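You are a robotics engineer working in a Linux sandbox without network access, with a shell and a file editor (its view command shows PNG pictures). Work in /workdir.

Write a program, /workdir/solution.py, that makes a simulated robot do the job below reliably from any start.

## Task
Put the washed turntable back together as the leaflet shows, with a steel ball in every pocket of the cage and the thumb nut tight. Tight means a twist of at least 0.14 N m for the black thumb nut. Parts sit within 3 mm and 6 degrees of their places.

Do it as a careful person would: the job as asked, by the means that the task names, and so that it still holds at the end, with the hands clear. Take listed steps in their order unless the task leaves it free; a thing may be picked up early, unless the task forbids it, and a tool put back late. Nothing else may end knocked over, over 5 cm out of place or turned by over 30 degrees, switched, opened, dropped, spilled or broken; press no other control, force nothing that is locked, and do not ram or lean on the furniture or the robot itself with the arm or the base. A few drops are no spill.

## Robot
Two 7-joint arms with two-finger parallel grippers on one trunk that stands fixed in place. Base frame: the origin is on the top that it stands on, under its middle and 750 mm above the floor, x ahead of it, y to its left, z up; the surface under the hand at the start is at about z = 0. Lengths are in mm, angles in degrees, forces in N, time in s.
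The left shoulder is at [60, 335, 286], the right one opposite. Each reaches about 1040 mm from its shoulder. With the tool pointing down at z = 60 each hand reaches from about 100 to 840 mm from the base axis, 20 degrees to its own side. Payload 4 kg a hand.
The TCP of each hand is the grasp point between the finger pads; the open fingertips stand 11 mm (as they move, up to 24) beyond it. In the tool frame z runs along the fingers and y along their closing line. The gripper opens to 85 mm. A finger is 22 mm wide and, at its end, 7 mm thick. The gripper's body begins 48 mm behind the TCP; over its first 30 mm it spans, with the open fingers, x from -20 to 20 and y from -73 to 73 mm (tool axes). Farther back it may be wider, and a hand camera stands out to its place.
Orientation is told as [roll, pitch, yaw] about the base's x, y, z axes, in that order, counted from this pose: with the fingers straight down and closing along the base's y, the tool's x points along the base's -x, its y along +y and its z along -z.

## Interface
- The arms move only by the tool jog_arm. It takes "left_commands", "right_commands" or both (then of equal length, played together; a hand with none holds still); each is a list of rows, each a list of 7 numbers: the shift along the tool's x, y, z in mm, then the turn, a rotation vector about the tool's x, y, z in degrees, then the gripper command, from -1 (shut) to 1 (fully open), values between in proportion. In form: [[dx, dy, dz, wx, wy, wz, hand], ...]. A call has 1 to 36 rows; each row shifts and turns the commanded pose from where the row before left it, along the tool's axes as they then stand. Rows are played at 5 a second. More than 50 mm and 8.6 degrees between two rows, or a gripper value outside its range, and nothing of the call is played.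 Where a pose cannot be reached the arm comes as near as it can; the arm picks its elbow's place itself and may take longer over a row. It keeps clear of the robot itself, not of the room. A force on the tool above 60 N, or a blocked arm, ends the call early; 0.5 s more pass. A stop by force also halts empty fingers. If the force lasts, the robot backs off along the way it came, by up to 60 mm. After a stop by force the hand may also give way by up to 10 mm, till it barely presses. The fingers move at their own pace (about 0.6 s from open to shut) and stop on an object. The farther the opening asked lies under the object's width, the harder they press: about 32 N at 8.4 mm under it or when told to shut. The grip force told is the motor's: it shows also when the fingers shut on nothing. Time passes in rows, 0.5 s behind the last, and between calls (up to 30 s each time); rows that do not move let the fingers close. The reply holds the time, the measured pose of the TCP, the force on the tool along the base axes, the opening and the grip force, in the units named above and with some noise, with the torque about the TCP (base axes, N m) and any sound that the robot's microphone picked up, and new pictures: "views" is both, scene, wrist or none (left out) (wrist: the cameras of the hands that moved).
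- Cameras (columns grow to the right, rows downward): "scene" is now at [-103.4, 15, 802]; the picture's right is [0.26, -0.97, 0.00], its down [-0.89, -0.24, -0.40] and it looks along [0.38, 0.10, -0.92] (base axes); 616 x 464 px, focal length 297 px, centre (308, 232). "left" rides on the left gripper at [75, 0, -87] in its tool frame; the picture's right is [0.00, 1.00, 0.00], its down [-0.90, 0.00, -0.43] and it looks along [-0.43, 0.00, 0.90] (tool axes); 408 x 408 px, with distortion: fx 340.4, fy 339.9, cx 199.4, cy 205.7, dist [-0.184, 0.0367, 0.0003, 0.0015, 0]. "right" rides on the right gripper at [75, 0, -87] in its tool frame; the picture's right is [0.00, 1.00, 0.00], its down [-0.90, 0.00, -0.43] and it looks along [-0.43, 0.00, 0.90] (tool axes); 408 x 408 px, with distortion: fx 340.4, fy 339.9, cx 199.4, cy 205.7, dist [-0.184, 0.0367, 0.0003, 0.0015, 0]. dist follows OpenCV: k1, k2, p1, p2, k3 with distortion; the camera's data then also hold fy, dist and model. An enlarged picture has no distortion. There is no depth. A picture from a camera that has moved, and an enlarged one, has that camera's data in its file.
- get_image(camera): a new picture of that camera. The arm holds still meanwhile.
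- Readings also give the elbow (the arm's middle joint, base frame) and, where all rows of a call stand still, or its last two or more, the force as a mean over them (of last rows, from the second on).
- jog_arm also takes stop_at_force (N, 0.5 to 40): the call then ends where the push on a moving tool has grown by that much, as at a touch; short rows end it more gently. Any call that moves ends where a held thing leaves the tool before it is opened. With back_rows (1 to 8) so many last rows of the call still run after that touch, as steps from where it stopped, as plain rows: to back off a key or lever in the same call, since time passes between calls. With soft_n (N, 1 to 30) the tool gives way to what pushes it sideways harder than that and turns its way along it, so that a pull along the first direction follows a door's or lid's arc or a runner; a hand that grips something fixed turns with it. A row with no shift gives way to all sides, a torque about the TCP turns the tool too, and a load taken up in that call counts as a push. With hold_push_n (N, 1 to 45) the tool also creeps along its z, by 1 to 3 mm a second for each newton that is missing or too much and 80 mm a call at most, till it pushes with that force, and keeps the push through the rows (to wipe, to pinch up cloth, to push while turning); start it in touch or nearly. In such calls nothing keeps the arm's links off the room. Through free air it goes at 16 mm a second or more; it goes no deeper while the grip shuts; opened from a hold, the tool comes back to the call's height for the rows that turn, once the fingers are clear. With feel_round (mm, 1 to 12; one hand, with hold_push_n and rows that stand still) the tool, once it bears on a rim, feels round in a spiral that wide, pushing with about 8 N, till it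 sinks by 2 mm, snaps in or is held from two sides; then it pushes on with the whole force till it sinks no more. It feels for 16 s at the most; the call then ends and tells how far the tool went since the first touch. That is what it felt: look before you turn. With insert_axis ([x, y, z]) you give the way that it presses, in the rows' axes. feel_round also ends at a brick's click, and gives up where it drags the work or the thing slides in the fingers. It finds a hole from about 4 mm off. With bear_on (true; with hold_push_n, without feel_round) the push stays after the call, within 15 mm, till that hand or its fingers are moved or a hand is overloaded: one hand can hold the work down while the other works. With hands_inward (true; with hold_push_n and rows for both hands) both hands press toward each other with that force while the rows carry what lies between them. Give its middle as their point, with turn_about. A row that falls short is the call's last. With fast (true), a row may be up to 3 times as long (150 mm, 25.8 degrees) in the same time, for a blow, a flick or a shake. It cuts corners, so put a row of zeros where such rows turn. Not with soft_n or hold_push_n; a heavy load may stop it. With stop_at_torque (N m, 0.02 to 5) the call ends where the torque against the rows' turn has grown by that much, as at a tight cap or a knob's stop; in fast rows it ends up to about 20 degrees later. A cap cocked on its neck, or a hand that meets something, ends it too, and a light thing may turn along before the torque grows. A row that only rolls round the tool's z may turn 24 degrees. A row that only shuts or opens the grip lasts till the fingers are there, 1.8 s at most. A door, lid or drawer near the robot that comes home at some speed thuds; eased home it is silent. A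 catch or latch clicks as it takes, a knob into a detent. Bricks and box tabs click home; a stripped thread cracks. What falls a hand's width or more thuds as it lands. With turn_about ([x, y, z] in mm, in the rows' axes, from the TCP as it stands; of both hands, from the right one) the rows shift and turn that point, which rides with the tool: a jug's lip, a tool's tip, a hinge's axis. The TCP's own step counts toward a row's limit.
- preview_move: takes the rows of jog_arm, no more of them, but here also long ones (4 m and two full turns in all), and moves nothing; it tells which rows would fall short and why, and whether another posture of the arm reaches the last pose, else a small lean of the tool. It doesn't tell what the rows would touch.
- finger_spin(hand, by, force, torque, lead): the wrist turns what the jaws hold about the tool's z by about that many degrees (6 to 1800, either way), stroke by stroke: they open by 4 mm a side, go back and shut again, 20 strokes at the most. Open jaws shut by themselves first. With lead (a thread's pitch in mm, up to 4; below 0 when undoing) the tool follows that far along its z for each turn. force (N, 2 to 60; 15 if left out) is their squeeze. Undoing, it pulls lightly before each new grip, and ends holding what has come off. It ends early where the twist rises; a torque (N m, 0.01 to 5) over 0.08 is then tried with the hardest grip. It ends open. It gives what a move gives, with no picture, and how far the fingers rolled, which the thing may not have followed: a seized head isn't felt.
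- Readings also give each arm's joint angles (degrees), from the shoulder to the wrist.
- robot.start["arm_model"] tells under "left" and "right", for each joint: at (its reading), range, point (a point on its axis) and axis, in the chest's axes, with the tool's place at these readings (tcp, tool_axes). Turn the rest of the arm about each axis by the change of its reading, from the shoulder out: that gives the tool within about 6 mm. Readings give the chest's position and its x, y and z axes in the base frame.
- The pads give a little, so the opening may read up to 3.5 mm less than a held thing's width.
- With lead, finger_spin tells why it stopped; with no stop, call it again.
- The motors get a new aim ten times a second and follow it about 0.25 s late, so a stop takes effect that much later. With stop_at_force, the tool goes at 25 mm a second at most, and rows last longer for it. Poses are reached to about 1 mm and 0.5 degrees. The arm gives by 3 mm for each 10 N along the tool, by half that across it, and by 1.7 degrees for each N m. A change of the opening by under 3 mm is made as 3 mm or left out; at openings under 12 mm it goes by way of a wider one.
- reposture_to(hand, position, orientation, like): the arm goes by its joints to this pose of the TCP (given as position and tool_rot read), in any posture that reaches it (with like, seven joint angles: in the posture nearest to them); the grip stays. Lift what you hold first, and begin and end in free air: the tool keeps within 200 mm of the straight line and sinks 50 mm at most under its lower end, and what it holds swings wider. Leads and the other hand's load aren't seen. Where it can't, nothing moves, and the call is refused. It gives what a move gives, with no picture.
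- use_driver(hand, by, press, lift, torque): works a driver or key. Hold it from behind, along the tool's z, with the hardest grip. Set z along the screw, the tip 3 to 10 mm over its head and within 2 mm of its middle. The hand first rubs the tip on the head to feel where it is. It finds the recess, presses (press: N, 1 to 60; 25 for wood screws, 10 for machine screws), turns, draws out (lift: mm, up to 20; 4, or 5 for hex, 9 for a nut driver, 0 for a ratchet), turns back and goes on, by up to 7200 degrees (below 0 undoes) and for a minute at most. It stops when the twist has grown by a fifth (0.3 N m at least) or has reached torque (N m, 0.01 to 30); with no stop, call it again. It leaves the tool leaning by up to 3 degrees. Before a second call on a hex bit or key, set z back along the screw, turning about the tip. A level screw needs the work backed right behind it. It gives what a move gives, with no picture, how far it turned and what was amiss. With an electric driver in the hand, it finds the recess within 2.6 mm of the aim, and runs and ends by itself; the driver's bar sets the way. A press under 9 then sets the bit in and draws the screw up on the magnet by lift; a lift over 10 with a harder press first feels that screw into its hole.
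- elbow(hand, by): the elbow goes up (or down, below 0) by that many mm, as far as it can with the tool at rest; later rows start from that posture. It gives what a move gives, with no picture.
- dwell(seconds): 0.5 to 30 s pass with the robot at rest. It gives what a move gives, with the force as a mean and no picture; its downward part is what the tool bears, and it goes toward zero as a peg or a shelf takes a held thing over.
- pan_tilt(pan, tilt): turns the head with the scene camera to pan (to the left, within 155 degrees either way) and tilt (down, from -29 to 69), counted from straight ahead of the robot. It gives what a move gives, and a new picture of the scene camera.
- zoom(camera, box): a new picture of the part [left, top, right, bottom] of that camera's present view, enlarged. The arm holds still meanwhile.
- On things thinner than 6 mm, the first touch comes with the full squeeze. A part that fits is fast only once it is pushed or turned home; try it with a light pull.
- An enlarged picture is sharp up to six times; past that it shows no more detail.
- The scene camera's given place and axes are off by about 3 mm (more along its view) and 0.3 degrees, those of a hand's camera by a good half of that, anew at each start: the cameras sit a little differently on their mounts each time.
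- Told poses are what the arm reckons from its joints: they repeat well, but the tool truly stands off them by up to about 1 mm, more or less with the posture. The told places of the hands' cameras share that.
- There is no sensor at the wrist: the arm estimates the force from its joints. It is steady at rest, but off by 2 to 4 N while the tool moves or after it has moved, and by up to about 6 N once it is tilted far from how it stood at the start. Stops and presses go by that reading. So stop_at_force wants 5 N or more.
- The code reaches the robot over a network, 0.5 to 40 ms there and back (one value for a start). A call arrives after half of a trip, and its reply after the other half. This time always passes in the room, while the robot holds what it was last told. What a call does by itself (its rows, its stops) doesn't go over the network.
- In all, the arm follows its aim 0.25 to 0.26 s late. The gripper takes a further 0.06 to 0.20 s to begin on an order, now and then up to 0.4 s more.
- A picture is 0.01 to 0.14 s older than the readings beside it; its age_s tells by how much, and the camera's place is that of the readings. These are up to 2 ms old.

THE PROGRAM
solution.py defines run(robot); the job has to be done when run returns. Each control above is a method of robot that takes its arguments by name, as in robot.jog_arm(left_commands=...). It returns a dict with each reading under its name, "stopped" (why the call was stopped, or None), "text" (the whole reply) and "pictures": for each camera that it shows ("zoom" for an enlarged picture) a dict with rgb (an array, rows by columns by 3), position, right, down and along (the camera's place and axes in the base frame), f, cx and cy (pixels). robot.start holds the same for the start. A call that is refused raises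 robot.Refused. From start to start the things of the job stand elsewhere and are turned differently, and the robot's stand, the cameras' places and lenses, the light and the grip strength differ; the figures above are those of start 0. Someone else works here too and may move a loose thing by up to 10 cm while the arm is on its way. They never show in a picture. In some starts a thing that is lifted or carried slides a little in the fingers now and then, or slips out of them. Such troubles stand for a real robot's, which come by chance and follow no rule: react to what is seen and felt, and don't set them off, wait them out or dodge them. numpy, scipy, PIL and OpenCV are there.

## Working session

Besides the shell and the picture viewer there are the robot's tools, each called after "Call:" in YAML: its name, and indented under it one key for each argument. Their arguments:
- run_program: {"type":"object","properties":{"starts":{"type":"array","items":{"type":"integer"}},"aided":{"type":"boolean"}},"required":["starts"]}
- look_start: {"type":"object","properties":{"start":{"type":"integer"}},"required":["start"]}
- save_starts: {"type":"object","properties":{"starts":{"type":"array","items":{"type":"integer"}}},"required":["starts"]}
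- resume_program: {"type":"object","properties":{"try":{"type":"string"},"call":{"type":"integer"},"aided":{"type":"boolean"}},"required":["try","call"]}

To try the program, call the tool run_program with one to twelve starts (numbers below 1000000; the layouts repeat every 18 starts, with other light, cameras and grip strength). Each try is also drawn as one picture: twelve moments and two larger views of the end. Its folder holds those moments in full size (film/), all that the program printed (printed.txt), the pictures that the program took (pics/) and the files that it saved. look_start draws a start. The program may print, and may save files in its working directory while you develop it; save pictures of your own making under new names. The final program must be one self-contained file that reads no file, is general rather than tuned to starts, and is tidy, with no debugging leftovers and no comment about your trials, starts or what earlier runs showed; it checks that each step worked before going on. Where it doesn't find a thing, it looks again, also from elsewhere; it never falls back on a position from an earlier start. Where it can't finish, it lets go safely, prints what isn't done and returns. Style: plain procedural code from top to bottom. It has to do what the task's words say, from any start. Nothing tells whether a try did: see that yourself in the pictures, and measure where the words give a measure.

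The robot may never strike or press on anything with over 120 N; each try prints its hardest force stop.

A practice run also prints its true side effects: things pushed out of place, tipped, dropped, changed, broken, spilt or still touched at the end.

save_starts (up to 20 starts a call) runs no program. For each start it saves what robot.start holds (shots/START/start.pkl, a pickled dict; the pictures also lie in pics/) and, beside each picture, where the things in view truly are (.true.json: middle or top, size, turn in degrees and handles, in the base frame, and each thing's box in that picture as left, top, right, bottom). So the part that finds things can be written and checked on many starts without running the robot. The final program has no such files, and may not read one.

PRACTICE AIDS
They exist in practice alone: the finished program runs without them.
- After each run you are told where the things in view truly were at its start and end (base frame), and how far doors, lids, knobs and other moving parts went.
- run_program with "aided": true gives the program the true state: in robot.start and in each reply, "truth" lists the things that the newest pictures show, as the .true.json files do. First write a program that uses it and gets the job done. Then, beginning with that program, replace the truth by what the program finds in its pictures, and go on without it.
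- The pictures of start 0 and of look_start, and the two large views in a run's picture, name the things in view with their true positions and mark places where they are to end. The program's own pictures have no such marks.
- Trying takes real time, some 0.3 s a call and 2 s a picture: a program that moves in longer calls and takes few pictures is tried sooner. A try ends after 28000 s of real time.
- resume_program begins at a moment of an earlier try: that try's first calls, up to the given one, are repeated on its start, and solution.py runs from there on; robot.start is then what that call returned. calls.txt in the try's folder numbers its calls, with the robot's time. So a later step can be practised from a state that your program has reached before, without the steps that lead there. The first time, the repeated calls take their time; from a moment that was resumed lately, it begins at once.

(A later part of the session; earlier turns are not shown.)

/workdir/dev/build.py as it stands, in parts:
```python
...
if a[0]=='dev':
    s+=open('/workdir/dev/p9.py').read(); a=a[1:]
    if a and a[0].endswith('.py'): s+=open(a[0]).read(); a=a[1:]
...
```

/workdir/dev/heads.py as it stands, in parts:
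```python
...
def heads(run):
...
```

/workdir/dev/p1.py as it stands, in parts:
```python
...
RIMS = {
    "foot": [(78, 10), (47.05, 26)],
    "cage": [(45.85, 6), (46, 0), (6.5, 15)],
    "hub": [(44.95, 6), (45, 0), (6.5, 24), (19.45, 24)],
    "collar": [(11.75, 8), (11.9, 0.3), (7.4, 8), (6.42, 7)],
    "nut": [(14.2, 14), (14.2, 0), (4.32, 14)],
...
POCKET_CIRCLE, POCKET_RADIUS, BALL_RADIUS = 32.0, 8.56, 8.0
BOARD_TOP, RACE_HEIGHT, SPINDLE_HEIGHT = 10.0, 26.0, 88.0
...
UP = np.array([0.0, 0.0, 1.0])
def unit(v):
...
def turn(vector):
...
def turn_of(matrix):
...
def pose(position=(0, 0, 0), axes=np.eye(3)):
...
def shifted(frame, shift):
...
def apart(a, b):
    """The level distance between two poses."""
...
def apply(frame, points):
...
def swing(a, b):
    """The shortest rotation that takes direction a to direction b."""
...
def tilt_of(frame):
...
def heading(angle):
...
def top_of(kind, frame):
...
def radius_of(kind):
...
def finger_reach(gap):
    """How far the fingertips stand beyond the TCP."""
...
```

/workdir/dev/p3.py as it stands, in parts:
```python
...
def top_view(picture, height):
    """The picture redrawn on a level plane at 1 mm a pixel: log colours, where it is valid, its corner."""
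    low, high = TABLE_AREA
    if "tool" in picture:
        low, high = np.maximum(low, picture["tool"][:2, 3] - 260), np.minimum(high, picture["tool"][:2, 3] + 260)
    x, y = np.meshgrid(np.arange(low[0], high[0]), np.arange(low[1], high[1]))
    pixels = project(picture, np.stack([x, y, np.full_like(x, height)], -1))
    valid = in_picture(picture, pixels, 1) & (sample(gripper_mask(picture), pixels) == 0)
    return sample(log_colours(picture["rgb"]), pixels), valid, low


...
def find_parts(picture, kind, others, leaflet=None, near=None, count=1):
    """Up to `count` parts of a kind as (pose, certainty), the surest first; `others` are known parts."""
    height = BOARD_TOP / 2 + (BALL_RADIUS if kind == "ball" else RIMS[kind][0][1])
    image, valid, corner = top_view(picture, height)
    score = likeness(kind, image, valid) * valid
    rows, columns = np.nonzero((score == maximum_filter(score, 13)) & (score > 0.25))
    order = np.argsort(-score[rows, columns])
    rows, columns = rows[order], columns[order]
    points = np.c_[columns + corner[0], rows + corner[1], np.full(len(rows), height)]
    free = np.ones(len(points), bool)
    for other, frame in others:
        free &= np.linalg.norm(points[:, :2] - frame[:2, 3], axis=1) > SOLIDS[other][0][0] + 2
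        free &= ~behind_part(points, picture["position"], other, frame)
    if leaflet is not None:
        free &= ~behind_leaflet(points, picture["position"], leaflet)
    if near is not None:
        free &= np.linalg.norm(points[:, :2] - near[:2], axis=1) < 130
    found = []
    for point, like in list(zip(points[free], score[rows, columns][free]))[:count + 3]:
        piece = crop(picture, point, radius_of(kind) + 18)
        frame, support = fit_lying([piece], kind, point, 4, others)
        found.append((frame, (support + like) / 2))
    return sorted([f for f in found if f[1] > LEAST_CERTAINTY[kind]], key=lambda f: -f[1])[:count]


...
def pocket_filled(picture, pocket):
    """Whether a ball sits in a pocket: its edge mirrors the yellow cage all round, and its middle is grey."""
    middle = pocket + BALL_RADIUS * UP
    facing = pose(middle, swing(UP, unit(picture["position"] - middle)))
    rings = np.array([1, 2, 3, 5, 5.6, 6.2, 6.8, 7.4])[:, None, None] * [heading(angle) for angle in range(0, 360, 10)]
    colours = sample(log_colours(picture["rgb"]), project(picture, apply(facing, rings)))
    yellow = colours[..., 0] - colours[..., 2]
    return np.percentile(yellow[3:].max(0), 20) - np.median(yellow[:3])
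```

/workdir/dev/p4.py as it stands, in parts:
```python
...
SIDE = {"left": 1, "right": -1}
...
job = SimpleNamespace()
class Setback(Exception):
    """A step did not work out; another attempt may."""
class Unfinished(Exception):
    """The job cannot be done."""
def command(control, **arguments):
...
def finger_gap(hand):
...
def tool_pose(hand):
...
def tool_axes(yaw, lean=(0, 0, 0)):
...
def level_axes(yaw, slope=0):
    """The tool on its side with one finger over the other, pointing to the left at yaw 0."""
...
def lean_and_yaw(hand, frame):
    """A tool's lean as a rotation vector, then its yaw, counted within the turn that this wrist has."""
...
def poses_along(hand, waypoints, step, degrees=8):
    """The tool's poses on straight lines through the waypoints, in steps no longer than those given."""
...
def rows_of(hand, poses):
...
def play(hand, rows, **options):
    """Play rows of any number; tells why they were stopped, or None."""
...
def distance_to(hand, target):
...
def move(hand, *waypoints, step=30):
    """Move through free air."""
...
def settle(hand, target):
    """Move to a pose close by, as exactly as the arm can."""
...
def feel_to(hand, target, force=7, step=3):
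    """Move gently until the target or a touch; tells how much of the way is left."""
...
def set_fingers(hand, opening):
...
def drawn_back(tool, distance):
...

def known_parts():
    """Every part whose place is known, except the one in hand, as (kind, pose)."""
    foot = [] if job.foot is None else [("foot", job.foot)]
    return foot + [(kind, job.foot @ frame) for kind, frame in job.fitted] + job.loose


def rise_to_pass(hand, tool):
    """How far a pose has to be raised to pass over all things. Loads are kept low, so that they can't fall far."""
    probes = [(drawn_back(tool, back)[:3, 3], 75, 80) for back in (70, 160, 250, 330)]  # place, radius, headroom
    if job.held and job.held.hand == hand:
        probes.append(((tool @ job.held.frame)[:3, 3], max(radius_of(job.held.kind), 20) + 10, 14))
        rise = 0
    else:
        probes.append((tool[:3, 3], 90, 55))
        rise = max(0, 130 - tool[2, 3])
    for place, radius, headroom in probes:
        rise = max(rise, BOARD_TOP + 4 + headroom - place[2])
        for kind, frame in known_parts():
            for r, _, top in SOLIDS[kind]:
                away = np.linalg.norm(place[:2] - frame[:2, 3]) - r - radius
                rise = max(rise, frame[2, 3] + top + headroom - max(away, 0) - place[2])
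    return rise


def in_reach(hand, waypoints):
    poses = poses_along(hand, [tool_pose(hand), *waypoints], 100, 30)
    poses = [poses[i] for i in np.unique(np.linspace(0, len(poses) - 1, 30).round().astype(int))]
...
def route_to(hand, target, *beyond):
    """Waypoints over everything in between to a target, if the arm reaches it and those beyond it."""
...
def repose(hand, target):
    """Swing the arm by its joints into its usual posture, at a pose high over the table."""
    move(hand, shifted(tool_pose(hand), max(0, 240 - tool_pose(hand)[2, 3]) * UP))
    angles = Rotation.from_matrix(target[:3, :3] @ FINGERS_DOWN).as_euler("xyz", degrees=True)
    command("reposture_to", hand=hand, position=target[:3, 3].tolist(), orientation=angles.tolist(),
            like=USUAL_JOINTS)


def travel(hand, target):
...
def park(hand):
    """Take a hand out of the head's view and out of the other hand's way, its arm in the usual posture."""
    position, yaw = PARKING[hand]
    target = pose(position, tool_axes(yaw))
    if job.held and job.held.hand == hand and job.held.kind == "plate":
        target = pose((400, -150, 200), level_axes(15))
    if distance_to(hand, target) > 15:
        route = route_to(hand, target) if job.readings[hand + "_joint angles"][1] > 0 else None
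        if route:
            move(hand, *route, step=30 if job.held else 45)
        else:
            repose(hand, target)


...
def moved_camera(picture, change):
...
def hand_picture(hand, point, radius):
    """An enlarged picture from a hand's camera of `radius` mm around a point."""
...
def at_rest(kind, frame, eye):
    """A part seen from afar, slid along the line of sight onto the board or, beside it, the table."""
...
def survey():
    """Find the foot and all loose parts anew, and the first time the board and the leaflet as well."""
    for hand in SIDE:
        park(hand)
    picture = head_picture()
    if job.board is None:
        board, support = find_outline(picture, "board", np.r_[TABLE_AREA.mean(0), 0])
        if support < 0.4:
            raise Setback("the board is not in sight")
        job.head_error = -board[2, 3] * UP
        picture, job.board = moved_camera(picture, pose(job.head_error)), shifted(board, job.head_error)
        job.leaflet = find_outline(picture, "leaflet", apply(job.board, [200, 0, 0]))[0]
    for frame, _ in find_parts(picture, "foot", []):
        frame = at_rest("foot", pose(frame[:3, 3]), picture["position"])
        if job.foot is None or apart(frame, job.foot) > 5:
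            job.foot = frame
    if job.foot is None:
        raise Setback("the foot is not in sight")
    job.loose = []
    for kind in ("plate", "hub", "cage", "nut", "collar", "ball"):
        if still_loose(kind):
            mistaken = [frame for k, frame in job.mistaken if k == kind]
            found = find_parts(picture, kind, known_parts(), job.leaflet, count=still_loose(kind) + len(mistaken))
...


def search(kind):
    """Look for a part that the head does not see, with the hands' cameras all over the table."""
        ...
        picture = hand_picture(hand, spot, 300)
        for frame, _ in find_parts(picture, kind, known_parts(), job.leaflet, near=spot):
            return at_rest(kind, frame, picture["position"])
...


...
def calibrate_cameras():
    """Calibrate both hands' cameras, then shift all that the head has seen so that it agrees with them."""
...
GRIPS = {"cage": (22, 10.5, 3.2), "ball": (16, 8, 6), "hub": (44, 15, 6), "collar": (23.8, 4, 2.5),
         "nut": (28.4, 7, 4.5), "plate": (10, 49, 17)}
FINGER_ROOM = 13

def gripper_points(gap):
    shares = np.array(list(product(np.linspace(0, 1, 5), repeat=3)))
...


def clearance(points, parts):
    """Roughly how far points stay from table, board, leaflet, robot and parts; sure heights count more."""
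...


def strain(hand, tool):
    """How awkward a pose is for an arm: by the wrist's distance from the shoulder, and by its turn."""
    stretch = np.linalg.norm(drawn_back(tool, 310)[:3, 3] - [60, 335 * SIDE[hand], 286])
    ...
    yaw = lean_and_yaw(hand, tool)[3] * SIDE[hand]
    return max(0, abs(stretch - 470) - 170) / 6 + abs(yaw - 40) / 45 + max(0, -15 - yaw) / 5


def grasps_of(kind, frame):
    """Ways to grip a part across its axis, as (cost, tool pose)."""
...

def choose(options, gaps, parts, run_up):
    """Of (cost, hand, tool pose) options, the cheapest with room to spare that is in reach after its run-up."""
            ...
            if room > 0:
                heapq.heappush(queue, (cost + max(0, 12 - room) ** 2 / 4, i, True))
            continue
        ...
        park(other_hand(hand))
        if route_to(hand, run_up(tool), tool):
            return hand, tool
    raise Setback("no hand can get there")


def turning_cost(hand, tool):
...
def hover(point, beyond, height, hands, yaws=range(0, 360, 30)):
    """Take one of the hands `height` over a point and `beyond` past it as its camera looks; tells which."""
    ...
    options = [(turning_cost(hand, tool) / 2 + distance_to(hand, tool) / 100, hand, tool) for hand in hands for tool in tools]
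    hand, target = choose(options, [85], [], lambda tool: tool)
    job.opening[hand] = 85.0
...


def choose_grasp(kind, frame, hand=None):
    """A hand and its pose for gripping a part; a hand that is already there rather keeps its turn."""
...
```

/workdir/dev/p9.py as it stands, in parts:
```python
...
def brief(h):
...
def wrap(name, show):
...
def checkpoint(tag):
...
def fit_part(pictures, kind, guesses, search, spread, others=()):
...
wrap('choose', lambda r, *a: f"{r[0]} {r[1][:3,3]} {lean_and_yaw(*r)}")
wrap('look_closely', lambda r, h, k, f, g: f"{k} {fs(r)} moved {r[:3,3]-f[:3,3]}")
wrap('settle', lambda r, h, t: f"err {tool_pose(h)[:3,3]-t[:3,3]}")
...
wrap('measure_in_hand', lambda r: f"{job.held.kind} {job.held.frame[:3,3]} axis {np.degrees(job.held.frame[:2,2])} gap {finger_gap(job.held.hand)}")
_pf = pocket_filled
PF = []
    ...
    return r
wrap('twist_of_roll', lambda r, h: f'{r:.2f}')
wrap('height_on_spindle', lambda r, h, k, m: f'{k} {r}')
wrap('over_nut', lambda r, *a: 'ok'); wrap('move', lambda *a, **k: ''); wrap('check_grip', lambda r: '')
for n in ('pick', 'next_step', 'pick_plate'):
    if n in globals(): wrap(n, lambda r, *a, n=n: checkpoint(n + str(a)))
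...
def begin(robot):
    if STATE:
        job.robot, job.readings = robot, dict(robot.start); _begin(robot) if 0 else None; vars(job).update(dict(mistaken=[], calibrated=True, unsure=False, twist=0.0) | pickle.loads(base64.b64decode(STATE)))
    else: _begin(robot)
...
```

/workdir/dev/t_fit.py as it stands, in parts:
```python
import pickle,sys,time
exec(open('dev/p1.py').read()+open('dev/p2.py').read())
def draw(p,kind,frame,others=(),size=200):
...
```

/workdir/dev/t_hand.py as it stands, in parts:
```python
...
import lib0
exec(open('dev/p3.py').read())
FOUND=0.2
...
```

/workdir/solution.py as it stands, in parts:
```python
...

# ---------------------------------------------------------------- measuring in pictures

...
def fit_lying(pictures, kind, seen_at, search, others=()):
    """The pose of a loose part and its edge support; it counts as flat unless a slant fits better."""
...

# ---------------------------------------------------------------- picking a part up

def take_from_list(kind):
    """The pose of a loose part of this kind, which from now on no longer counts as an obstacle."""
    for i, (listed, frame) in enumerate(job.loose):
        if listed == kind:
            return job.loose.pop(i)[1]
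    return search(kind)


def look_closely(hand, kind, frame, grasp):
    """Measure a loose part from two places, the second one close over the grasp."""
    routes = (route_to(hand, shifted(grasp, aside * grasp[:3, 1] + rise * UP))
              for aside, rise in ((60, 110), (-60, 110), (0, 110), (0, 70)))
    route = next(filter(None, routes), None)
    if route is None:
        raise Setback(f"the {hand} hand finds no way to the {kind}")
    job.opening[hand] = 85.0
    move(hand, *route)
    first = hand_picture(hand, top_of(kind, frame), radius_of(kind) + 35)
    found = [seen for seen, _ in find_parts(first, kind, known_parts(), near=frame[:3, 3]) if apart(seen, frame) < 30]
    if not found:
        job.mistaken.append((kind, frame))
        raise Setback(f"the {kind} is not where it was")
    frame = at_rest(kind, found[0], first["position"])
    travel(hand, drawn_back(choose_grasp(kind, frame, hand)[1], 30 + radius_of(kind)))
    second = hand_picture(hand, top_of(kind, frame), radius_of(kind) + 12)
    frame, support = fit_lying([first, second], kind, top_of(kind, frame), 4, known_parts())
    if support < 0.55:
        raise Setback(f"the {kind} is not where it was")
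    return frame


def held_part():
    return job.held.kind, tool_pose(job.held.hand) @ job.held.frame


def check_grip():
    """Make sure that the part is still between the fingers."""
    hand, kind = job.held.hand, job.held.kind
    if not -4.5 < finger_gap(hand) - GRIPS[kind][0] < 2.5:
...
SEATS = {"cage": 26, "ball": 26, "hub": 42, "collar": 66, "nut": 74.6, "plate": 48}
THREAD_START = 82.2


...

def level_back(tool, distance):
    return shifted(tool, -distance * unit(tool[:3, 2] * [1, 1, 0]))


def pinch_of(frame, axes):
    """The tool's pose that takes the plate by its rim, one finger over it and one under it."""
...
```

```bash
cd /workdir && python3 - <<'EOF'
s=open('dev/p4.py').read()
def rep(a,b,cnt=1):
    global s
    assert s.count(a)>=1,a
    s=s.replace(a,b)
# gripper points move up to geometry
old=s[s.index('def gripper_points(gap):'):s.index('def clearance(points, parts):')]
s=s.replace(old,'')
p1=open('dev/p1.py').read()
marker='# ---------------------------------------------------------------- measuring in pictures'
p1=p1.replace(marker,old+marker); open('dev/p1.py','w').write(p1)
rep('''                rise = max(rise, frame[2, 3] + top + headroom - max(away, 0) - place[2])
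    return rise
''','''                rise = max(rise, frame[2, 3] + top + headroom - max(away, 0) - place[2])
    if job.leaflet is not None:
        x, y, z = apply(np.linalg.inv(job.leaflet) @ tool, gripper_points(job.opening[hand])).T
        rise = max(rise, np.max((np.minimum(1.74 * x + 15, 280) - z) * (np.abs(y) < 220)))
    return rise
''')
rep('max(0, 240 - tool_pose(hand)[2, 3])','max(0, 300 - tool_pose(hand)[2, 3])')
rep('''    if job.held and job.held.hand == hand and job.held.kind == "plate":
        target = pose((400, -150, 200), level_axes(15))
''','')
rep('move(hand, *route, step=30 if job.held else 45)','move(hand, *route, step=45)')
rep('''    if job.foot is None:
        raise Setback("the foot is not in sight")
''','''    if job.foot is None:
        job.foot = pose(search("foot")[:3, 3])
''')
rep('''    return max(0, abs(stretch - 470) - 170) / 6 + abs(yaw - 40) / 45 + max(0, -15 - yaw) / 5
''','''    across = max(0, -tool[1, 3] * SIDE[hand] - 80)
    return max(0, abs(stretch - 470) - 170) / 6 + abs(yaw - 40) / 45 + max(0, -15 - yaw) / 5 + across / 25
''')
rep('by the wrist\'s distance from the shoulder, and by its turn."""','by its stretch, its wrist\'s turn and how far it reaches across."""')
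rep('''def choose(options, gaps, parts, run_up):''','''def times_failed(hand, tool):
    """How often much the same choice was part of an attempt that failed."""
    return sum(hand == h and apart(tool, t) < 40 and np.abs(tool - t)[:3, :3].max() < 0.4 for h, t in job.failed)


def choose(options, gaps, parts, run_up=lambda tool: tool):''')
rep('''(cost + max(0, 12 - room) ** 2 / 4, i, True))''','''(cost + max(0, 12 - room) ** 2 / 4 + 2 * times_failed(hand, tool), i, True))''')
rep('''        if route_to(hand, run_up(tool), tool):
            return hand, tool
''','''        if route_to(hand, run_up(tool), tool):
            job.chosen.append((hand, tool))
            return hand, tool
''')
rep('choose(options, [85], [], lambda tool: tool)','choose(options, [85], [])')
old=s[s.index('def choose_grasp('):]
s=s.replace(old,'''def choose_grasp(kind, frame, present=None):
    """A hand and its pose for gripping a part; a hand that is present rather stays and keeps its turn."""
    def extra(hand, tool):
        return turning_cost(hand, tool) if hand == present else 30 if present else 3 * (hand == "left")

    options = [(cost + extra(hand, tool), hand, tool) for cost, tool in grasps_of(kind, frame) for hand in SIDE]
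    near = [part for part in known_parts() if apart(part[1], frame) < 260]
    return choose(options, (GRIPS[kind][0], GRIPS[kind][0] + FINGER_ROOM), near, lambda tool: drawn_back(tool, 45))
''')
rep('''def known_parts():''','''def level_back(tool, distance):
    return shifted(tool, -distance * unit(tool[:3, 2] * [1, 1, 0]))


def known_parts():''')
open('dev/p4.py','w').write(s)
s=open('dev/p3.py').read()
rep('np.percentile(yellow[3:].max(0), 20) - np.median(yellow[:3])','np.percentile(yellow[3:].max(0), 20) - np.median(yellow[:3]) > 0.1')
open('dev/p3.py','w').write(s)
EOF
cat > dev/p5.py <<'EOF'


# ---------------------------------------------------------------- picking a part up

def locate(kind):
    """The pose of a loose part of this kind, which from now on no longer counts as an obstacle."""
    if kind not in dict(job.loose):
        survey()
    for i, (listed, frame) in enumerate(job.loose):
        if listed == kind:
            return job.loose.pop(i)[1]
    return search(kind)


def look_closely(kind, frame, hand=None):
    """Measure a loose part from two places with the hand that is to take it; gives that hand and the pose."""
    def roughly(seen):
        return pose([*seen[:2, 3], max(seen[2, 3], BOARD_TOP)])

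    hand, grasp = choose_grasp(kind, frame) if hand else choose_grasp(kind, roughly(frame))
    places = ((60, 110), (-60, 110), (0, 110), (0, 70))
    options = [(3 * i, hand, shifted(grasp, aside * grasp[:3, 1] + rise * UP)) for i, (aside, rise) in enumerate(places)]
    job.opening[hand] = 85.0
    travel(hand, choose(options, [85], known_parts())[1])
    first = hand_picture(hand, top_of(kind, frame), radius_of(kind) + 35)
    found = [seen for seen, _ in find_parts(first, kind, known_parts(), near=frame[:3, 3]) if apart(seen, frame) < 30]
    if not found:
        job.mistaken.append((kind, frame))
        raise Setback(f"the {kind} is not where it was")
    frame = at_rest(kind, found[0], first["position"])
    job.opening[hand] = GRIPS[kind][0] + FINGER_ROOM
    travel(hand, drawn_back(shifted(grasp, (frame - seen_before)[:3, 3] * [1, 1, 0]), 30 + radius_of(kind)))
    second = hand_picture(hand, top_of(kind, frame), radius_of(kind) + 12)
    frame, support = fit_lying([first, second], kind, top_of(kind, frame), 4, known_parts())
    if support < 0.55:
        raise Setback(f"the {kind} is not where it was")
    return hand, frame
EOF
python3 - <<'EOF'
s='''

# ---------------------------------------------------------------- picking a part up

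def locate(kind):
    """The pose of a loose part of this kind, which from now on no longer counts as an obstacle."""
    if kind not in dict(job.loose):
        survey()
    for i, (listed, frame) in enumerate(job.loose):
        if listed == kind:
            return job.loose.pop(i)[1]
    return search(kind)


def look_closely(hand, grasp, kind, expected):
    """Measure a loose part from two places, the second one close over a first idea of the grasp."""
    places = enumerate(((60, 110), (-60, 110), (0, 110), (0, 70)))
    options = [(3 * i, hand, shifted(grasp, aside * grasp[:3, 1] + rise * UP)) for i, (aside, rise) in places]
    job.opening[hand] = 85.0
    travel(hand, choose(options, [85], known_parts())[1])
    first = hand_picture(hand, top_of(kind, expected), radius_of(kind) + 35)
    found = find_parts(first, kind, known_parts(), near=(expected[:3, 3], 30))
    if not found:
        job.mistaken.append((kind, expected))
        raise Setback(f"the {kind} is not where it was")
    frame = at_rest(kind, found[0][0], first["position"])
    job.opening[hand] = GRIPS[kind][0] + FINGER_ROOM
    travel(hand, drawn_back(shifted(grasp, (frame - expected)[:3, 3] * [1, 1, 0]), 30 + radius_of(kind)))
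    second = hand_picture(hand, top_of(kind, frame), radius_of(kind) + 12)
    frame, support = fit_lying([first, second], kind, top_of(kind, frame), 4, known_parts())
    if support < 0.55:
        raise Setback(f"the {kind} is not where it was")
    return frame


def held_part():
    return job.held.kind, tool_pose(job.held.hand) @ job.held.frame


def let_go():
    """Open the fingers a little and draw them clear of the part."""
    hand, kind, job.held = job.held.hand, job.held.kind, None
    set_fingers(hand, max(finger_gap(hand), GRIPS[kind][0]) + (16 if kind == "plate" else 7))
    tool = tool_pose(hand)
    move(hand, level_back(tool, 60) if kind == "plate" else shifted(tool, 25 * UP), step=8)


def check_grip():
    """Make sure that the part is still between the fingers."""
    kind = job.held.kind
    if not -4.5 < finger_gap(job.held.hand) - GRIPS[kind][0] < 2.5:
        let_go()
        raise Setback(f"the {kind} is not in the fingers")


def measure_in_hand():
    """See how the part sits in the fingers now; it may have slid or swung since it was gripped."""
    check_grip()
    kind, expected = held_part()
    picture = hand_picture(job.held.hand, top_of(kind, expected), radius_of(kind) + 12)
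    tilt, spin = (0.01 if kind == "ball" else 4), (20 if kind == "cage" else 0.01)
    frame, support = fit_part([picture], kind, [expected], 4, (2, 2, 2, tilt, tilt, spin))
    if support < 0.7:
        tool, pivot = picture["tool"], apply(job.held.frame, GRIPS[kind][1] * UP)
        guesses = [tool @ pose(pivot + slid * UP, turn([0, swung, 0])) @ pose(-pivot) @ job.held.frame
                   for slid in (0, 3, 6) for swung in ([0] if kind == "ball" else range(-30, 31, 10))]
        again = fit_part([picture], kind, guesses, 7, (2, 2, 2, tilt, tilt, spin))
        frame, support = max((frame, support), again, key=lambda fit: fit[1])
    if support > 0.45:
        job.held.frame = np.linalg.inv(picture["tool"]) @ frame


def pick(kind):
    """Take up a loose part of this kind and lift it a little."""
    frame, width = locate(kind), GRIPS[kind][0]
    hand, grasp = choose_grasp(kind, pose([*frame[:2, 3], max(frame[2, 3], BOARD_TOP)]))
    for _ in SIDE:  # seen closely, the part may turn out to suit the other hand
        frame = look_closely(hand, grasp, kind, frame)
        present, (hand, grasp) = hand, choose_grasp(kind, frame, hand)
        if hand == present:
            break
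    job.opening[hand] = width + FINGER_ROOM
    if turning_cost(hand, grasp) > 2 or distance_to(hand, grasp) > 110:
        travel(hand, drawn_back(grasp, 40))
    settle(hand, drawn_back(grasp, 22))
    if feel_to(hand, grasp) > 2.5:
        move(hand, drawn_back(grasp, 45))
        raise Setback(f"the fingers met something on their way to the {kind}")
    set_fingers(hand, width - 9)
    in_hand = np.linalg.inv(tool_pose(hand)) @ frame
    in_hand[1, 3] -= apply(in_hand, GRIPS[kind][1] * UP)[1]
    job.held = SimpleNamespace(hand=hand, kind=kind, frame=in_hand, taken_at=tool_pose(hand))
    check_grip()
    move(hand, shifted(tool_pose(hand), 18 * UP), step=6)
    measure_in_hand()


def put_back():
    """Set the held part down where it was taken or, if the arm cannot get there, straight below."""
    check_grip()
    hand, place = job.held.hand, job.held.taken_at
    route = route_to(hand, shifted(place, (45 if job.held.kind == "plate" else 20) * UP), place)
    if route:
        move(hand, *route)
    feel_to(hand, place if route else shifted(tool_pose(hand), -held_part()[1][2, 3] * UP))
    let_go()


# ---------------------------------------------------------------- checking what is on the foot

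ORDER = ["cage"] + 6 * ["ball"] + ["hub", "collar", "nut", "plate"]
# The height of each part's underside over the foot's once it is in its place.
SEATS = {"cage": 26, "ball": 26, "hub": 42, "collar": 66, "nut": 74.6, "plate": 48}
THREAD_START = 82.2


def on_spindle(height):
    return job.foot[:3, 3] + height * UP


def in_the_way(of):
    """The parts that may hide something of another one."""
    return [part for part in known_parts() + ([held_part()] if job.held else []) if part[0] != of]


def measure_foot(hand):
    """Measure the foot's place anew, past whatever a hand holds."""
    picture = hand_picture(hand, on_spindle(15), 100)
    frame, support = fit_part([picture], "foot", [job.foot], 10, (10, 10, 0.3, 0.1, 0.1, 0.01), in_the_way("foot"))
    if support < 0.5:
        raise Setback("the foot is not where it was")
    job.foot = pose([*frame[:2, 3], job.foot[2, 3]])


def pockets():
    return apply(job.foot @ job.fitted[0][1], [POCKET_CIRCLE * heading(60 * i) for i in range(6)])


def measure_cage(hand):
    """Measure how the cage lies on the foot; gives the picture, or None if it does not lie there."""
    picture = hand_picture(hand, on_spindle(SEATS["cage"] + 6), 55)
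    guesses = [pose(on_spindle(SEATS["cage"]), turn(spin * UP)) for spin in range(0, 60, 6)]
    frame, support = fit_part([picture], "cage", guesses, 2, (1, 1, 2, 1, 1, 20), in_the_way("cage"))
    if support < 0.6 or np.linalg.norm(frame[:3, 3] - on_spindle(SEATS["cage"])) > 3:
        return None
    job.fitted[:1] = [("cage", pose([*(frame - job.foot)[:2, 3], SEATS["cage"]], turn(turn_of(frame[:3, :3]) * UP)))]
    return picture


def height_on_spindle(hand, kind):
    """The height over the foot's underside at which a part is seen in its place on the spindle, or None."""
    lowest, highest = SEATS[kind] - 2.8, (THREAD_START if kind == "nut" else SEATS[kind]) + 2.8
    picture = hand_picture(hand, on_spindle(SEATS[kind] + RIMS[kind][0][1]), radius_of(kind) + 14)
    guesses = [pose(on_spindle(height)) for height in np.arange(SEATS[kind], highest, 2)]
    frame, support = fit_part([picture], kind, guesses, 0, (0.5, 0.5, 3, 1, 1, 0.01), in_the_way(kind))
    height = frame[2, 3] - job.foot[2, 3]
    seated = support > 0.6 and apart(frame, job.foot) < 2.5 and tilt_of(frame) < 4 and lowest < height < highest
    return height if seated else None


def watch_from_above():
    """Take the left hand high over the foot, where its camera sees the whole of the plate."""
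    for yaw in (210, 180, 240, 150, 0, 30):
        route = route_to("left", pose(on_spindle(300) + 95 * tool_axes(yaw)[:, 0], tool_axes(yaw)))
        if route:
            job.opening["left"] = 85.0
            return move("left", *route)
    raise Setback("the left hand cannot get over the foot")


def inspect(hands):
    """Look at the foot and note whether the part that is due is in its place."""
    kind = ORDER[len(job.fitted)]
    if kind == "plate":
        hand = "left"
        if tool_pose(hand)[2, 3] < 250 or apart(tool_pose(hand), job.foot) > 120:
            watch_from_above()
    else:
        hand = hover(on_spindle(0), *((45, 165) if kind in ("cage", "ball") else (0, 150)), hands)
        measure_foot(hand)
    if kind in ("cage", "ball"):
        picture = measure_cage(hand)
        if picture:
            job.fitted[1:] = [("ball", pose(p - job.foot[:3, 3])) for p in pockets() if pocket_filled(picture, p)]
        elif kind == "ball":
            raise Setback("the cage is not seen on the foot")
    else:
        height = height_on_spindle(hand, kind)
        if height is not None:
            job.fitted.append((kind, pose(height * UP)))


# ---------------------------------------------------------------- cage, balls, hub, collar and nut

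def tool_for(point, axes):
    """The tool's pose, turned about as given, that stands the held part upright on a point."""
    axes = swing(axes @ job.held.frame[:3, 2], UP) @ axes
    return pose(point - axes @ job.held.frame[:3, 3], axes)


def press_home(hand, seat, slack):
    """Lower the held part to within `slack` of its seat; where it lands on a rim, feel round for the way in."""
    left = feel_to(hand, seat, force=8, step=2)
    if left > slack:
        check_grip()
        play(hand, rows_of(hand, [np.eye(4)] * 3), hold_push_n=8, feel_round=3,
             insert_axis=(-tool_pose(hand)[2, :3]).tolist())
        left = feel_to(hand, shifted(tool_pose(hand), (seat - tool_pose(hand))[2, 3] * UP), force=12, step=2)
    if left > slack:
        raise Setback(f"the {job.held.kind} does not go down to its seat")


def slide_on(kind):
    """Slide the held part down the spindle: the nut to where its thread starts, the others to their seats."""
    hand, height = job.held.hand, THREAD_START if kind == "nut" else SEATS[kind]
    tools = [tool_for(on_spindle(SPINDLE_HEIGHT + 14), tool_axes(yaw)) for yaw in range(0, 360, 20)]
    over = choose([(turning_cost(hand, tool) / 5, hand, tool) for tool in tools], [GRIPS[kind][0]], [])[1]
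    travel(hand, over)
    measure_in_hand()
    measure_foot(hand)
    settle(hand, tool_for(on_spindle(SPINDLE_HEIGHT + 4), over[:3, :3]))
    press_home(hand, tool_for(on_spindle(height - 0.5), over[:3, :3]), 3.5)
    let_go()


def tools_at(pocket):
    """The two poses that hold the ball in a pocket, the fingers along the ring of pockets and just over the cage."""
    outward = np.degrees(np.arctan2(*(pocket - job.foot[:3, 3])[1::-1]))
    tips = np.r_[job.held.frame[:2, 3], finger_reach(GRIPS["ball"][0])]
    return [pose(pocket + 7.5 * UP - tool_axes(yaw) @ tips, tool_axes(yaw)) for yaw in (outward, outward + 180)]


def drop_in_pocket():
    """Lower the held ball into an empty pocket."""
    hand, balls = job.held.hand, [frame[:3, 3] + job.foot[:3, 3] for _, frame in job.fitted[1:]]
    pocket = next(p for p in pockets() if all(np.linalg.norm(p - ball) > 14 for ball in balls))
    target = choose([(0, hand, tool) for tool in tools_at(pocket)], [GRIPS["ball"][0]], [],
                    lambda tool: drawn_back(tool, 72))[1]
    travel(hand, drawn_back(target, 72))
    measure_in_hand()
    measure_foot(hand)
    if not measure_cage(hand):
        raise Setback("the cage is not seen on the foot")
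    pocket = min(pockets(), key=lambda p: np.linalg.norm(p - pocket))
    target = min(tools_at(pocket), key=lambda tool: turning_cost(hand, tool))
    move(hand, drawn_back(target, 60), drawn_back(target, 18), step=12)
    settle(hand, drawn_back(target, 15))
    if feel_to(hand, target) > 3:
        raise Setback("the ball does not go down into the pocket")
    let_go()


def over_nut(hand, height):
    """Put the open fingers around the nut, the tool on the spindle's axis."""
    width, middle, depth = GRIPS["nut"]
    around = pose(on_spindle(height + middle - depth + finger_reach(width)), tool_axes(80 * SIDE[hand]))
    job.opening[hand] = width + FINGER_ROOM
    travel(hand, drawn_back(around, 30))
    measure_foot(hand)
    around[:2, 3] = job.foot[:2, 3]
    settle(hand, drawn_back(around, 16))
    if feel_to(hand, around) > 3:
        raise Setback("the fingers met something on their way to the nut")


def off_nut(hand):
    set_fingers(hand, GRIPS["nut"][0] + FINGER_ROOM)
    move(hand, shifted(tool_pose(hand), 35 * UP), step=10)


def twist_of_roll(hand):
    """Roll the tool on by a few small steps in the tightening way; gives the mean twist of the later ones."""
    twists = []
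    for _ in range(9):
        play(hand, rows_of(hand, [np.eye(4)] + [pose(axes=turn(2 * UP))] * 3))
        twists.append(job.readings[hand + "_ft_torque"][2])
    return float(np.mean(twists[3:]))


def tighten():
    """Run the nut down its thread, then turn it on with the hardest grip and measure the twist."""
    hand = hover(on_spindle(0), 0, 150, SIDE)
    over_nut(hand, job.fitted[-1][1][2, 3])
    for _ in range(5):
        if command("finger_spin", hand=hand, by=1200, lead=THREAD_PITCH, torque=0.2, force=15)["stopped"]:
            break
    off_nut(hand)
    job.fitted.pop()
    inspect([hand])
    kind, frame = job.fitted[-1]
    if kind != "nut":
        raise Setback("the nut is not on the spindle")
    over_nut(hand, frame[2, 3])
    if frame[2, 3] > SEATS["nut"] + 2:
        command("finger_spin", hand=hand, by=-180, lead=-THREAD_PITCH, force=15)
        off_nut(hand)
        raise Setback("the nut has not run down its thread")
    idle = twist_of_roll(hand)
    set_fingers(hand, 0)
    job.twist = twist_of_roll(hand) - idle
    off_nut(hand)
    if job.twist < LEAST_TWIST:
        raise Setback("the nut is not tight")


# ---------------------------------------------------------------- the plate

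PINCH_OPENING = 36


def pinch_of(frame, axes):
    """The tool's pose that takes the plate by its rim, one finger over it and one under it."""
    _, height, depth = GRIPS["plate"]
    middle = frame[:3, 3] + height * UP - (radius_of("plate") - depth) * unit(axes[:, 2] * [1, 1, 0])
    return pose(middle - (finger_reach(PINCH_OPENING) - depth) * axes[:, 2], axes)


def pick_plate():
    """Pinch the plate's rim with the right hand, sloping just enough to clear the board, and lift it level."""
    def lookout(tool):
        return shifted(level_back(tool, 60), 110 * UP)

    frame = locate("plate")
    options = [(slope + abs(yaw + 25) / 5, "right", pinch_of(frame, level_axes(yaw, slope)))
               for yaw in range(-80, 46, 5) for slope in (16, 22, 28)]
    hand, grasp = choose(options, [PINCH_OPENING], known_parts(), lookout)
    job.opening[hand] = PINCH_OPENING
    travel(hand, lookout(grasp))
    picture = hand_picture(hand, top_of("plate", frame), 115)
    frame, support = fit_part([picture], "plate", [frame], 12, (10, 10, 1, 0.3, 0.3, 0.01), known_parts())
    if support < 0.6:
        raise Setback("the plate is not where it was")
    grasp = pinch_of(frame, grasp[:3, :3])
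    if feel_to(hand, level_back(grasp, 55), step=5) > 4:
        raise Setback("the hand met something beside the plate")
    settle(hand, level_back(grasp, 45))
    if feel_to(hand, grasp) > 8:
        move(hand, level_back(grasp, 55), step=8)
        raise Setback("the fingers met something on their way to the plate")
    set_fingers(hand, 0)
    if finger_gap(hand) < 6:
        set_fingers(hand, PINCH_OPENING)
        move(hand, level_back(grasp, 55), step=8)
        raise Setback("the plate is not in the fingers")
    level = pose(tool_pose(hand)[:3, 3], level_axes(lean_and_yaw(hand, grasp)[3]))
    in_hand = np.linalg.inv(level) @ pose([*frame[:2, 3], level[2, 3] - GRIPS["plate"][1]])
    job.held = SimpleNamespace(hand=hand, kind="plate", frame=in_hand, taken_at=grasp)
    move(hand, *poses_along(hand, [tool_pose(hand), shifted(level, 35 * UP)], 4, 2)[1:])
    check_grip()


def put_plate_on():
    """Lower the plate's socket over the nut and the hub's boss, while the left hand's camera watches."""
    hand = job.held.hand
    tools = [tool_for(on_spindle(SEATS["plate"]), level_axes(yaw)) for yaw in range(-30, 46, 5)]
    options = [(abs(lean_and_yaw(hand, tool)[3] - 10) / 5, hand, tool) for tool in tools]
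    axes = choose(options, [GRIPS["plate"][0]], [], lambda tool: shifted(tool, 54 * UP))[1][:3, :3]
    travel(hand, level_back(tool_for(on_spindle(SEATS["plate"]), axes), 130))
    watch_from_above()
    measure_foot("left")
    check_grip()
    travel(hand, tool_for(on_spindle(SPINDLE_HEIGHT + 14), axes))
    for height in (SPINDLE_HEIGHT + 8, SPINDLE_HEIGHT + 4):
        check_grip()
        picture = hand_picture("left", top_of(*held_part()), 115)
        frame, support = fit_part([picture], "plate", [held_part()[1]], 20, (10, 10, 3, 3, 3, 0.01))
        if support < 0.5:
            raise Setback("the plate is not seen in the hand")
        job.held.frame = np.linalg.inv(tool_pose(hand)) @ frame
        settle(hand, tool_for(on_spindle(height), axes))
    press_home(hand, tool_for(on_spindle(SEATS["plate"] - 1), axes), 5)
    let_go()


# ---------------------------------------------------------------- the whole job

MOST_SETBACKS = 12


def begin(robot):
    job.robot, job.readings = robot, dict(robot.start)
    job.opening = {hand: 85.0 for hand in SIDE}
    job.lens = {hand: moved_camera(robot.start["pictures"][hand], np.linalg.inv(tool_pose(hand))) for hand in SIDE}
    job.camera_error, job.head_error = {hand: np.zeros(6) for hand in SIDE}, np.zeros(3)
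    job.foot = job.board = job.leaflet = job.held = None
    job.fitted, job.loose, job.mistaken, job.chosen, job.failed = [], [], [], [], []
    job.calibrated, job.unsure, job.twist = False, True, 0.0


def take_stock():
    """At the start and after a setback: empty the hands, then see what lies about and what is on the foot."""
    if job.held:
        put_back()
    survey()
    if job.calibrated:
        inspect(SIDE)
    else:
        calibrate_cameras()
    job.calibrated, job.unsure = True, False


def next_step():
    """Fit the part that is due and see that it is in its place; before the plate, tighten the nut."""
    count = len(job.fitted)
    kind = ORDER[count]
    if kind == "plate" and job.twist < LEAST_TWIST:
        return tighten()
    pick_plate() if kind == "plate" else pick(kind)
    hand = job.held.hand
    if kind == "plate":
        put_plate_on()
    elif kind == "ball":
        drop_in_pocket()
    else:
        slide_on(kind)
    inspect([hand])
    if len(job.fitted) <= count:
        raise Setback(f"the {kind} is not in its place")
    job.chosen, job.failed = [], []


def assemble():
    setbacks = 0
    while len(job.fitted) < len(ORDER):
        try:
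            take_stock() if job.unsure else next_step()
        except (Setback, job.robot.Refused) as reason:
            print("Setback:", reason)
            job.failed, job.chosen = job.failed + job.chosen, []
            setbacks, job.unsure = setbacks + 1, True
            if setbacks >= MOST_SETBACKS:
                raise Unfinished("too many attempts have failed") from reason


def stand_clear():
    """Set down what is still in hand and take both hands away."""
    for _ in range(3):
        try:
            if job.held:
                put_back()
            for hand in SIDE:
                park(hand)
            return
        except (Setback, job.robot.Refused) as reason:
            print("Setback:", reason)


def run(robot):
    begin(robot)
    try:
        assemble()
        print(f"The turntable is together; the nut took a twist of {job.twist:.2f} N m.")
    except Unfinished as reason:
        steps = [f"fit the {kind}" for kind in ORDER[len(job.fitted):]]
        if job.twist < LEAST_TWIST:
            steps.insert(-1, "tighten the nut")
        print(f"Stopped, as {reason}. Not done: {', '.join(steps)}.")
    stand_clear()
'''
s=s.replace('THREAD_START = 82.2\n','THREAD_START, THREAD_PITCH = 82.2, 1.25\nLEAST_TWIST = 0.17  # N m, with a margin for the reading\'s noise\n')
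open('/workdir/dev/p5.py','w').write(s)
s=open('/workdir/dev/p3.py').read()
s=s.replace('free &= np.linalg.norm(points[:, :2] - near[:2], axis=1) < 130','free &= np.linalg.norm(points[:, :2] - near[0][:2], axis=1) < near[1]')
open('/workdir/dev/p3.py','w').write(s)
s=open('/workdir/dev/p4.py').read()
s=s.replace('job.leaflet, near=spot)','job.leaflet, near=(spot, 130))')
open('/workdir/dev/p4.py','w').write(s)
s=open('/workdir/dev/p9.py').read()
a=s.index('_pf = pocket_filled'); b=s.index("wrap('twist_of_roll'")
s=s[:a]+s[b:]
s=s.replace("wrap('look_closely', lambda r, h, k, f, g:","wrap('look_closely', lambda r, h, g, k, f:")
s=s.replace("wrap('height_on_spindle', lambda r, h, k, m: f'{k} {r}')","wrap('inspect', lambda r, h: f'{len(job.fitted)} fitted ' + checkpoint('inspect')); wrap('put_back', lambda r: 'ok')")
s=s.replace("dict(mistaken=[], calibrated=True","dict(mistaken=[], chosen=[], failed=[], calibrated=True")
s=s.replace("for n in ('pick', 'next_step', 'pick_plate'):","for n in ('pick', 'tighten', 'pick_plate'):")
s=s.replace("""wrap('check_grip', lambda r: '')""","""wrap('check_grip', lambda r: job.held.kind == 'plate' and brief(job.held.hand))""")
open('/workdir/dev/p9.py','w').write(s)
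EOF
python3 dev/build.py dev && python3 -m pyflakes solution.py 2>&1 | head; cat dev/t_plan.py | head -30
```

```text
python3.13: No module named pyflakes
# offline grasp planning with true poses, no previews
import pickle,time,sys
exec(''.join(open(f'dev/p{i}.py').read() for i in(1,2,3,4,5)))
route_to=lambda *a:True
np.set_printoptions(precision=0,suppress=True)
for i in range(18):
    d=pickle.load(open(f'data/s{i}.pkl','rb')); parts=[]; job.fitted=[]
    for t in d['truth']:
        k=t['name'].split()[-1]; c=np.array(t['centre'])
        if k=='board': job.board=pose([*c[:2],0])
        elif k=='leaflet': job.leaflet=pose([c[0]-96,c[1],0])
        else:
            R=turn([0,-t['tilt'],0]) if k!='ball' else np.eye(3); h={'foot':44,'cage':7.5,'ball':8,'hub':12,'collar':4,'nut':7,'plate':27}[k]
            f=pose(c-R@[0,0,h],R)
            if tilt_of(f)==0: f[2,3]=round(f[2,3]/10)*10
            if k=='foot': job.foot=f
            else: parts.append((k,f))
    out=[];t0=time.time()
    for k,f in parts:
        if k=='plate': continue
        job.loose=[p for p in parts if p[1] is not f]
        try:
            h,g=choose_grasp(k,f); loc=np.linalg.inv(g)@f; w,hh,dep=GRIPS[k]
            room=clearance(apply(g,np.concatenate([gripper_points(w),gripper_points(w+13)])),known_parts())
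            m=apply(loc,hh*UP); sh=dep-(finger_reach(w)-m[2])
            if tilt_of(g)>1 or room<11 or sh>.1 or abs(m[0])>.1 or h=='left': out.append(f"{k}{f[:3,3]}:{h[0]} yaw{lean_and_yaw(h,g)[3]:.0f} t{tilt_of(g):.0f}/{tilt_of(loc):.0f} room{room:.0f} sh{sh:.0f} off{m[0]:.0f}".replace('.',''))
        except Setback: out.append(f'{k}{f[:3,3]} FAIL')
    print(i,f'{time.time()-t0:.0f}s','; '.join(out))
```

```bash
cd /workdir && sed -i 's/return sample(log_colours(picture\["rgb"\]), pixels), valid, low/return log_colours(sample(picture["rgb"], pixels)), valid, low/' dev/p3.py && python3 dev/build.py dev
cat > dev/sum.sh <<'EOF'
#!/bin/bash
# sum.sh NNN : short digest of each try's trace
for d in /workdir/runs/$1_start*; do echo "== $(basename $d)"; grep -E "SETBACK|STOP|sound|out of reach" $d/trace.txt | grep -v -E "finger_spin STOP|reposture_to STOP  \[\]" | awk '{k=$0; sub(/^\[[0-9]+ [0-9]+s\] *[a-z_]+ /,"",k); if(k!=p) print; p=k}' | cut -c1-${2:-150} | head -${3:-12}; grep -A8 Traceback $d/printed.txt | tail -4; done
EOF
chmod +x dev/sum.sh
```

```text
(no output)
```

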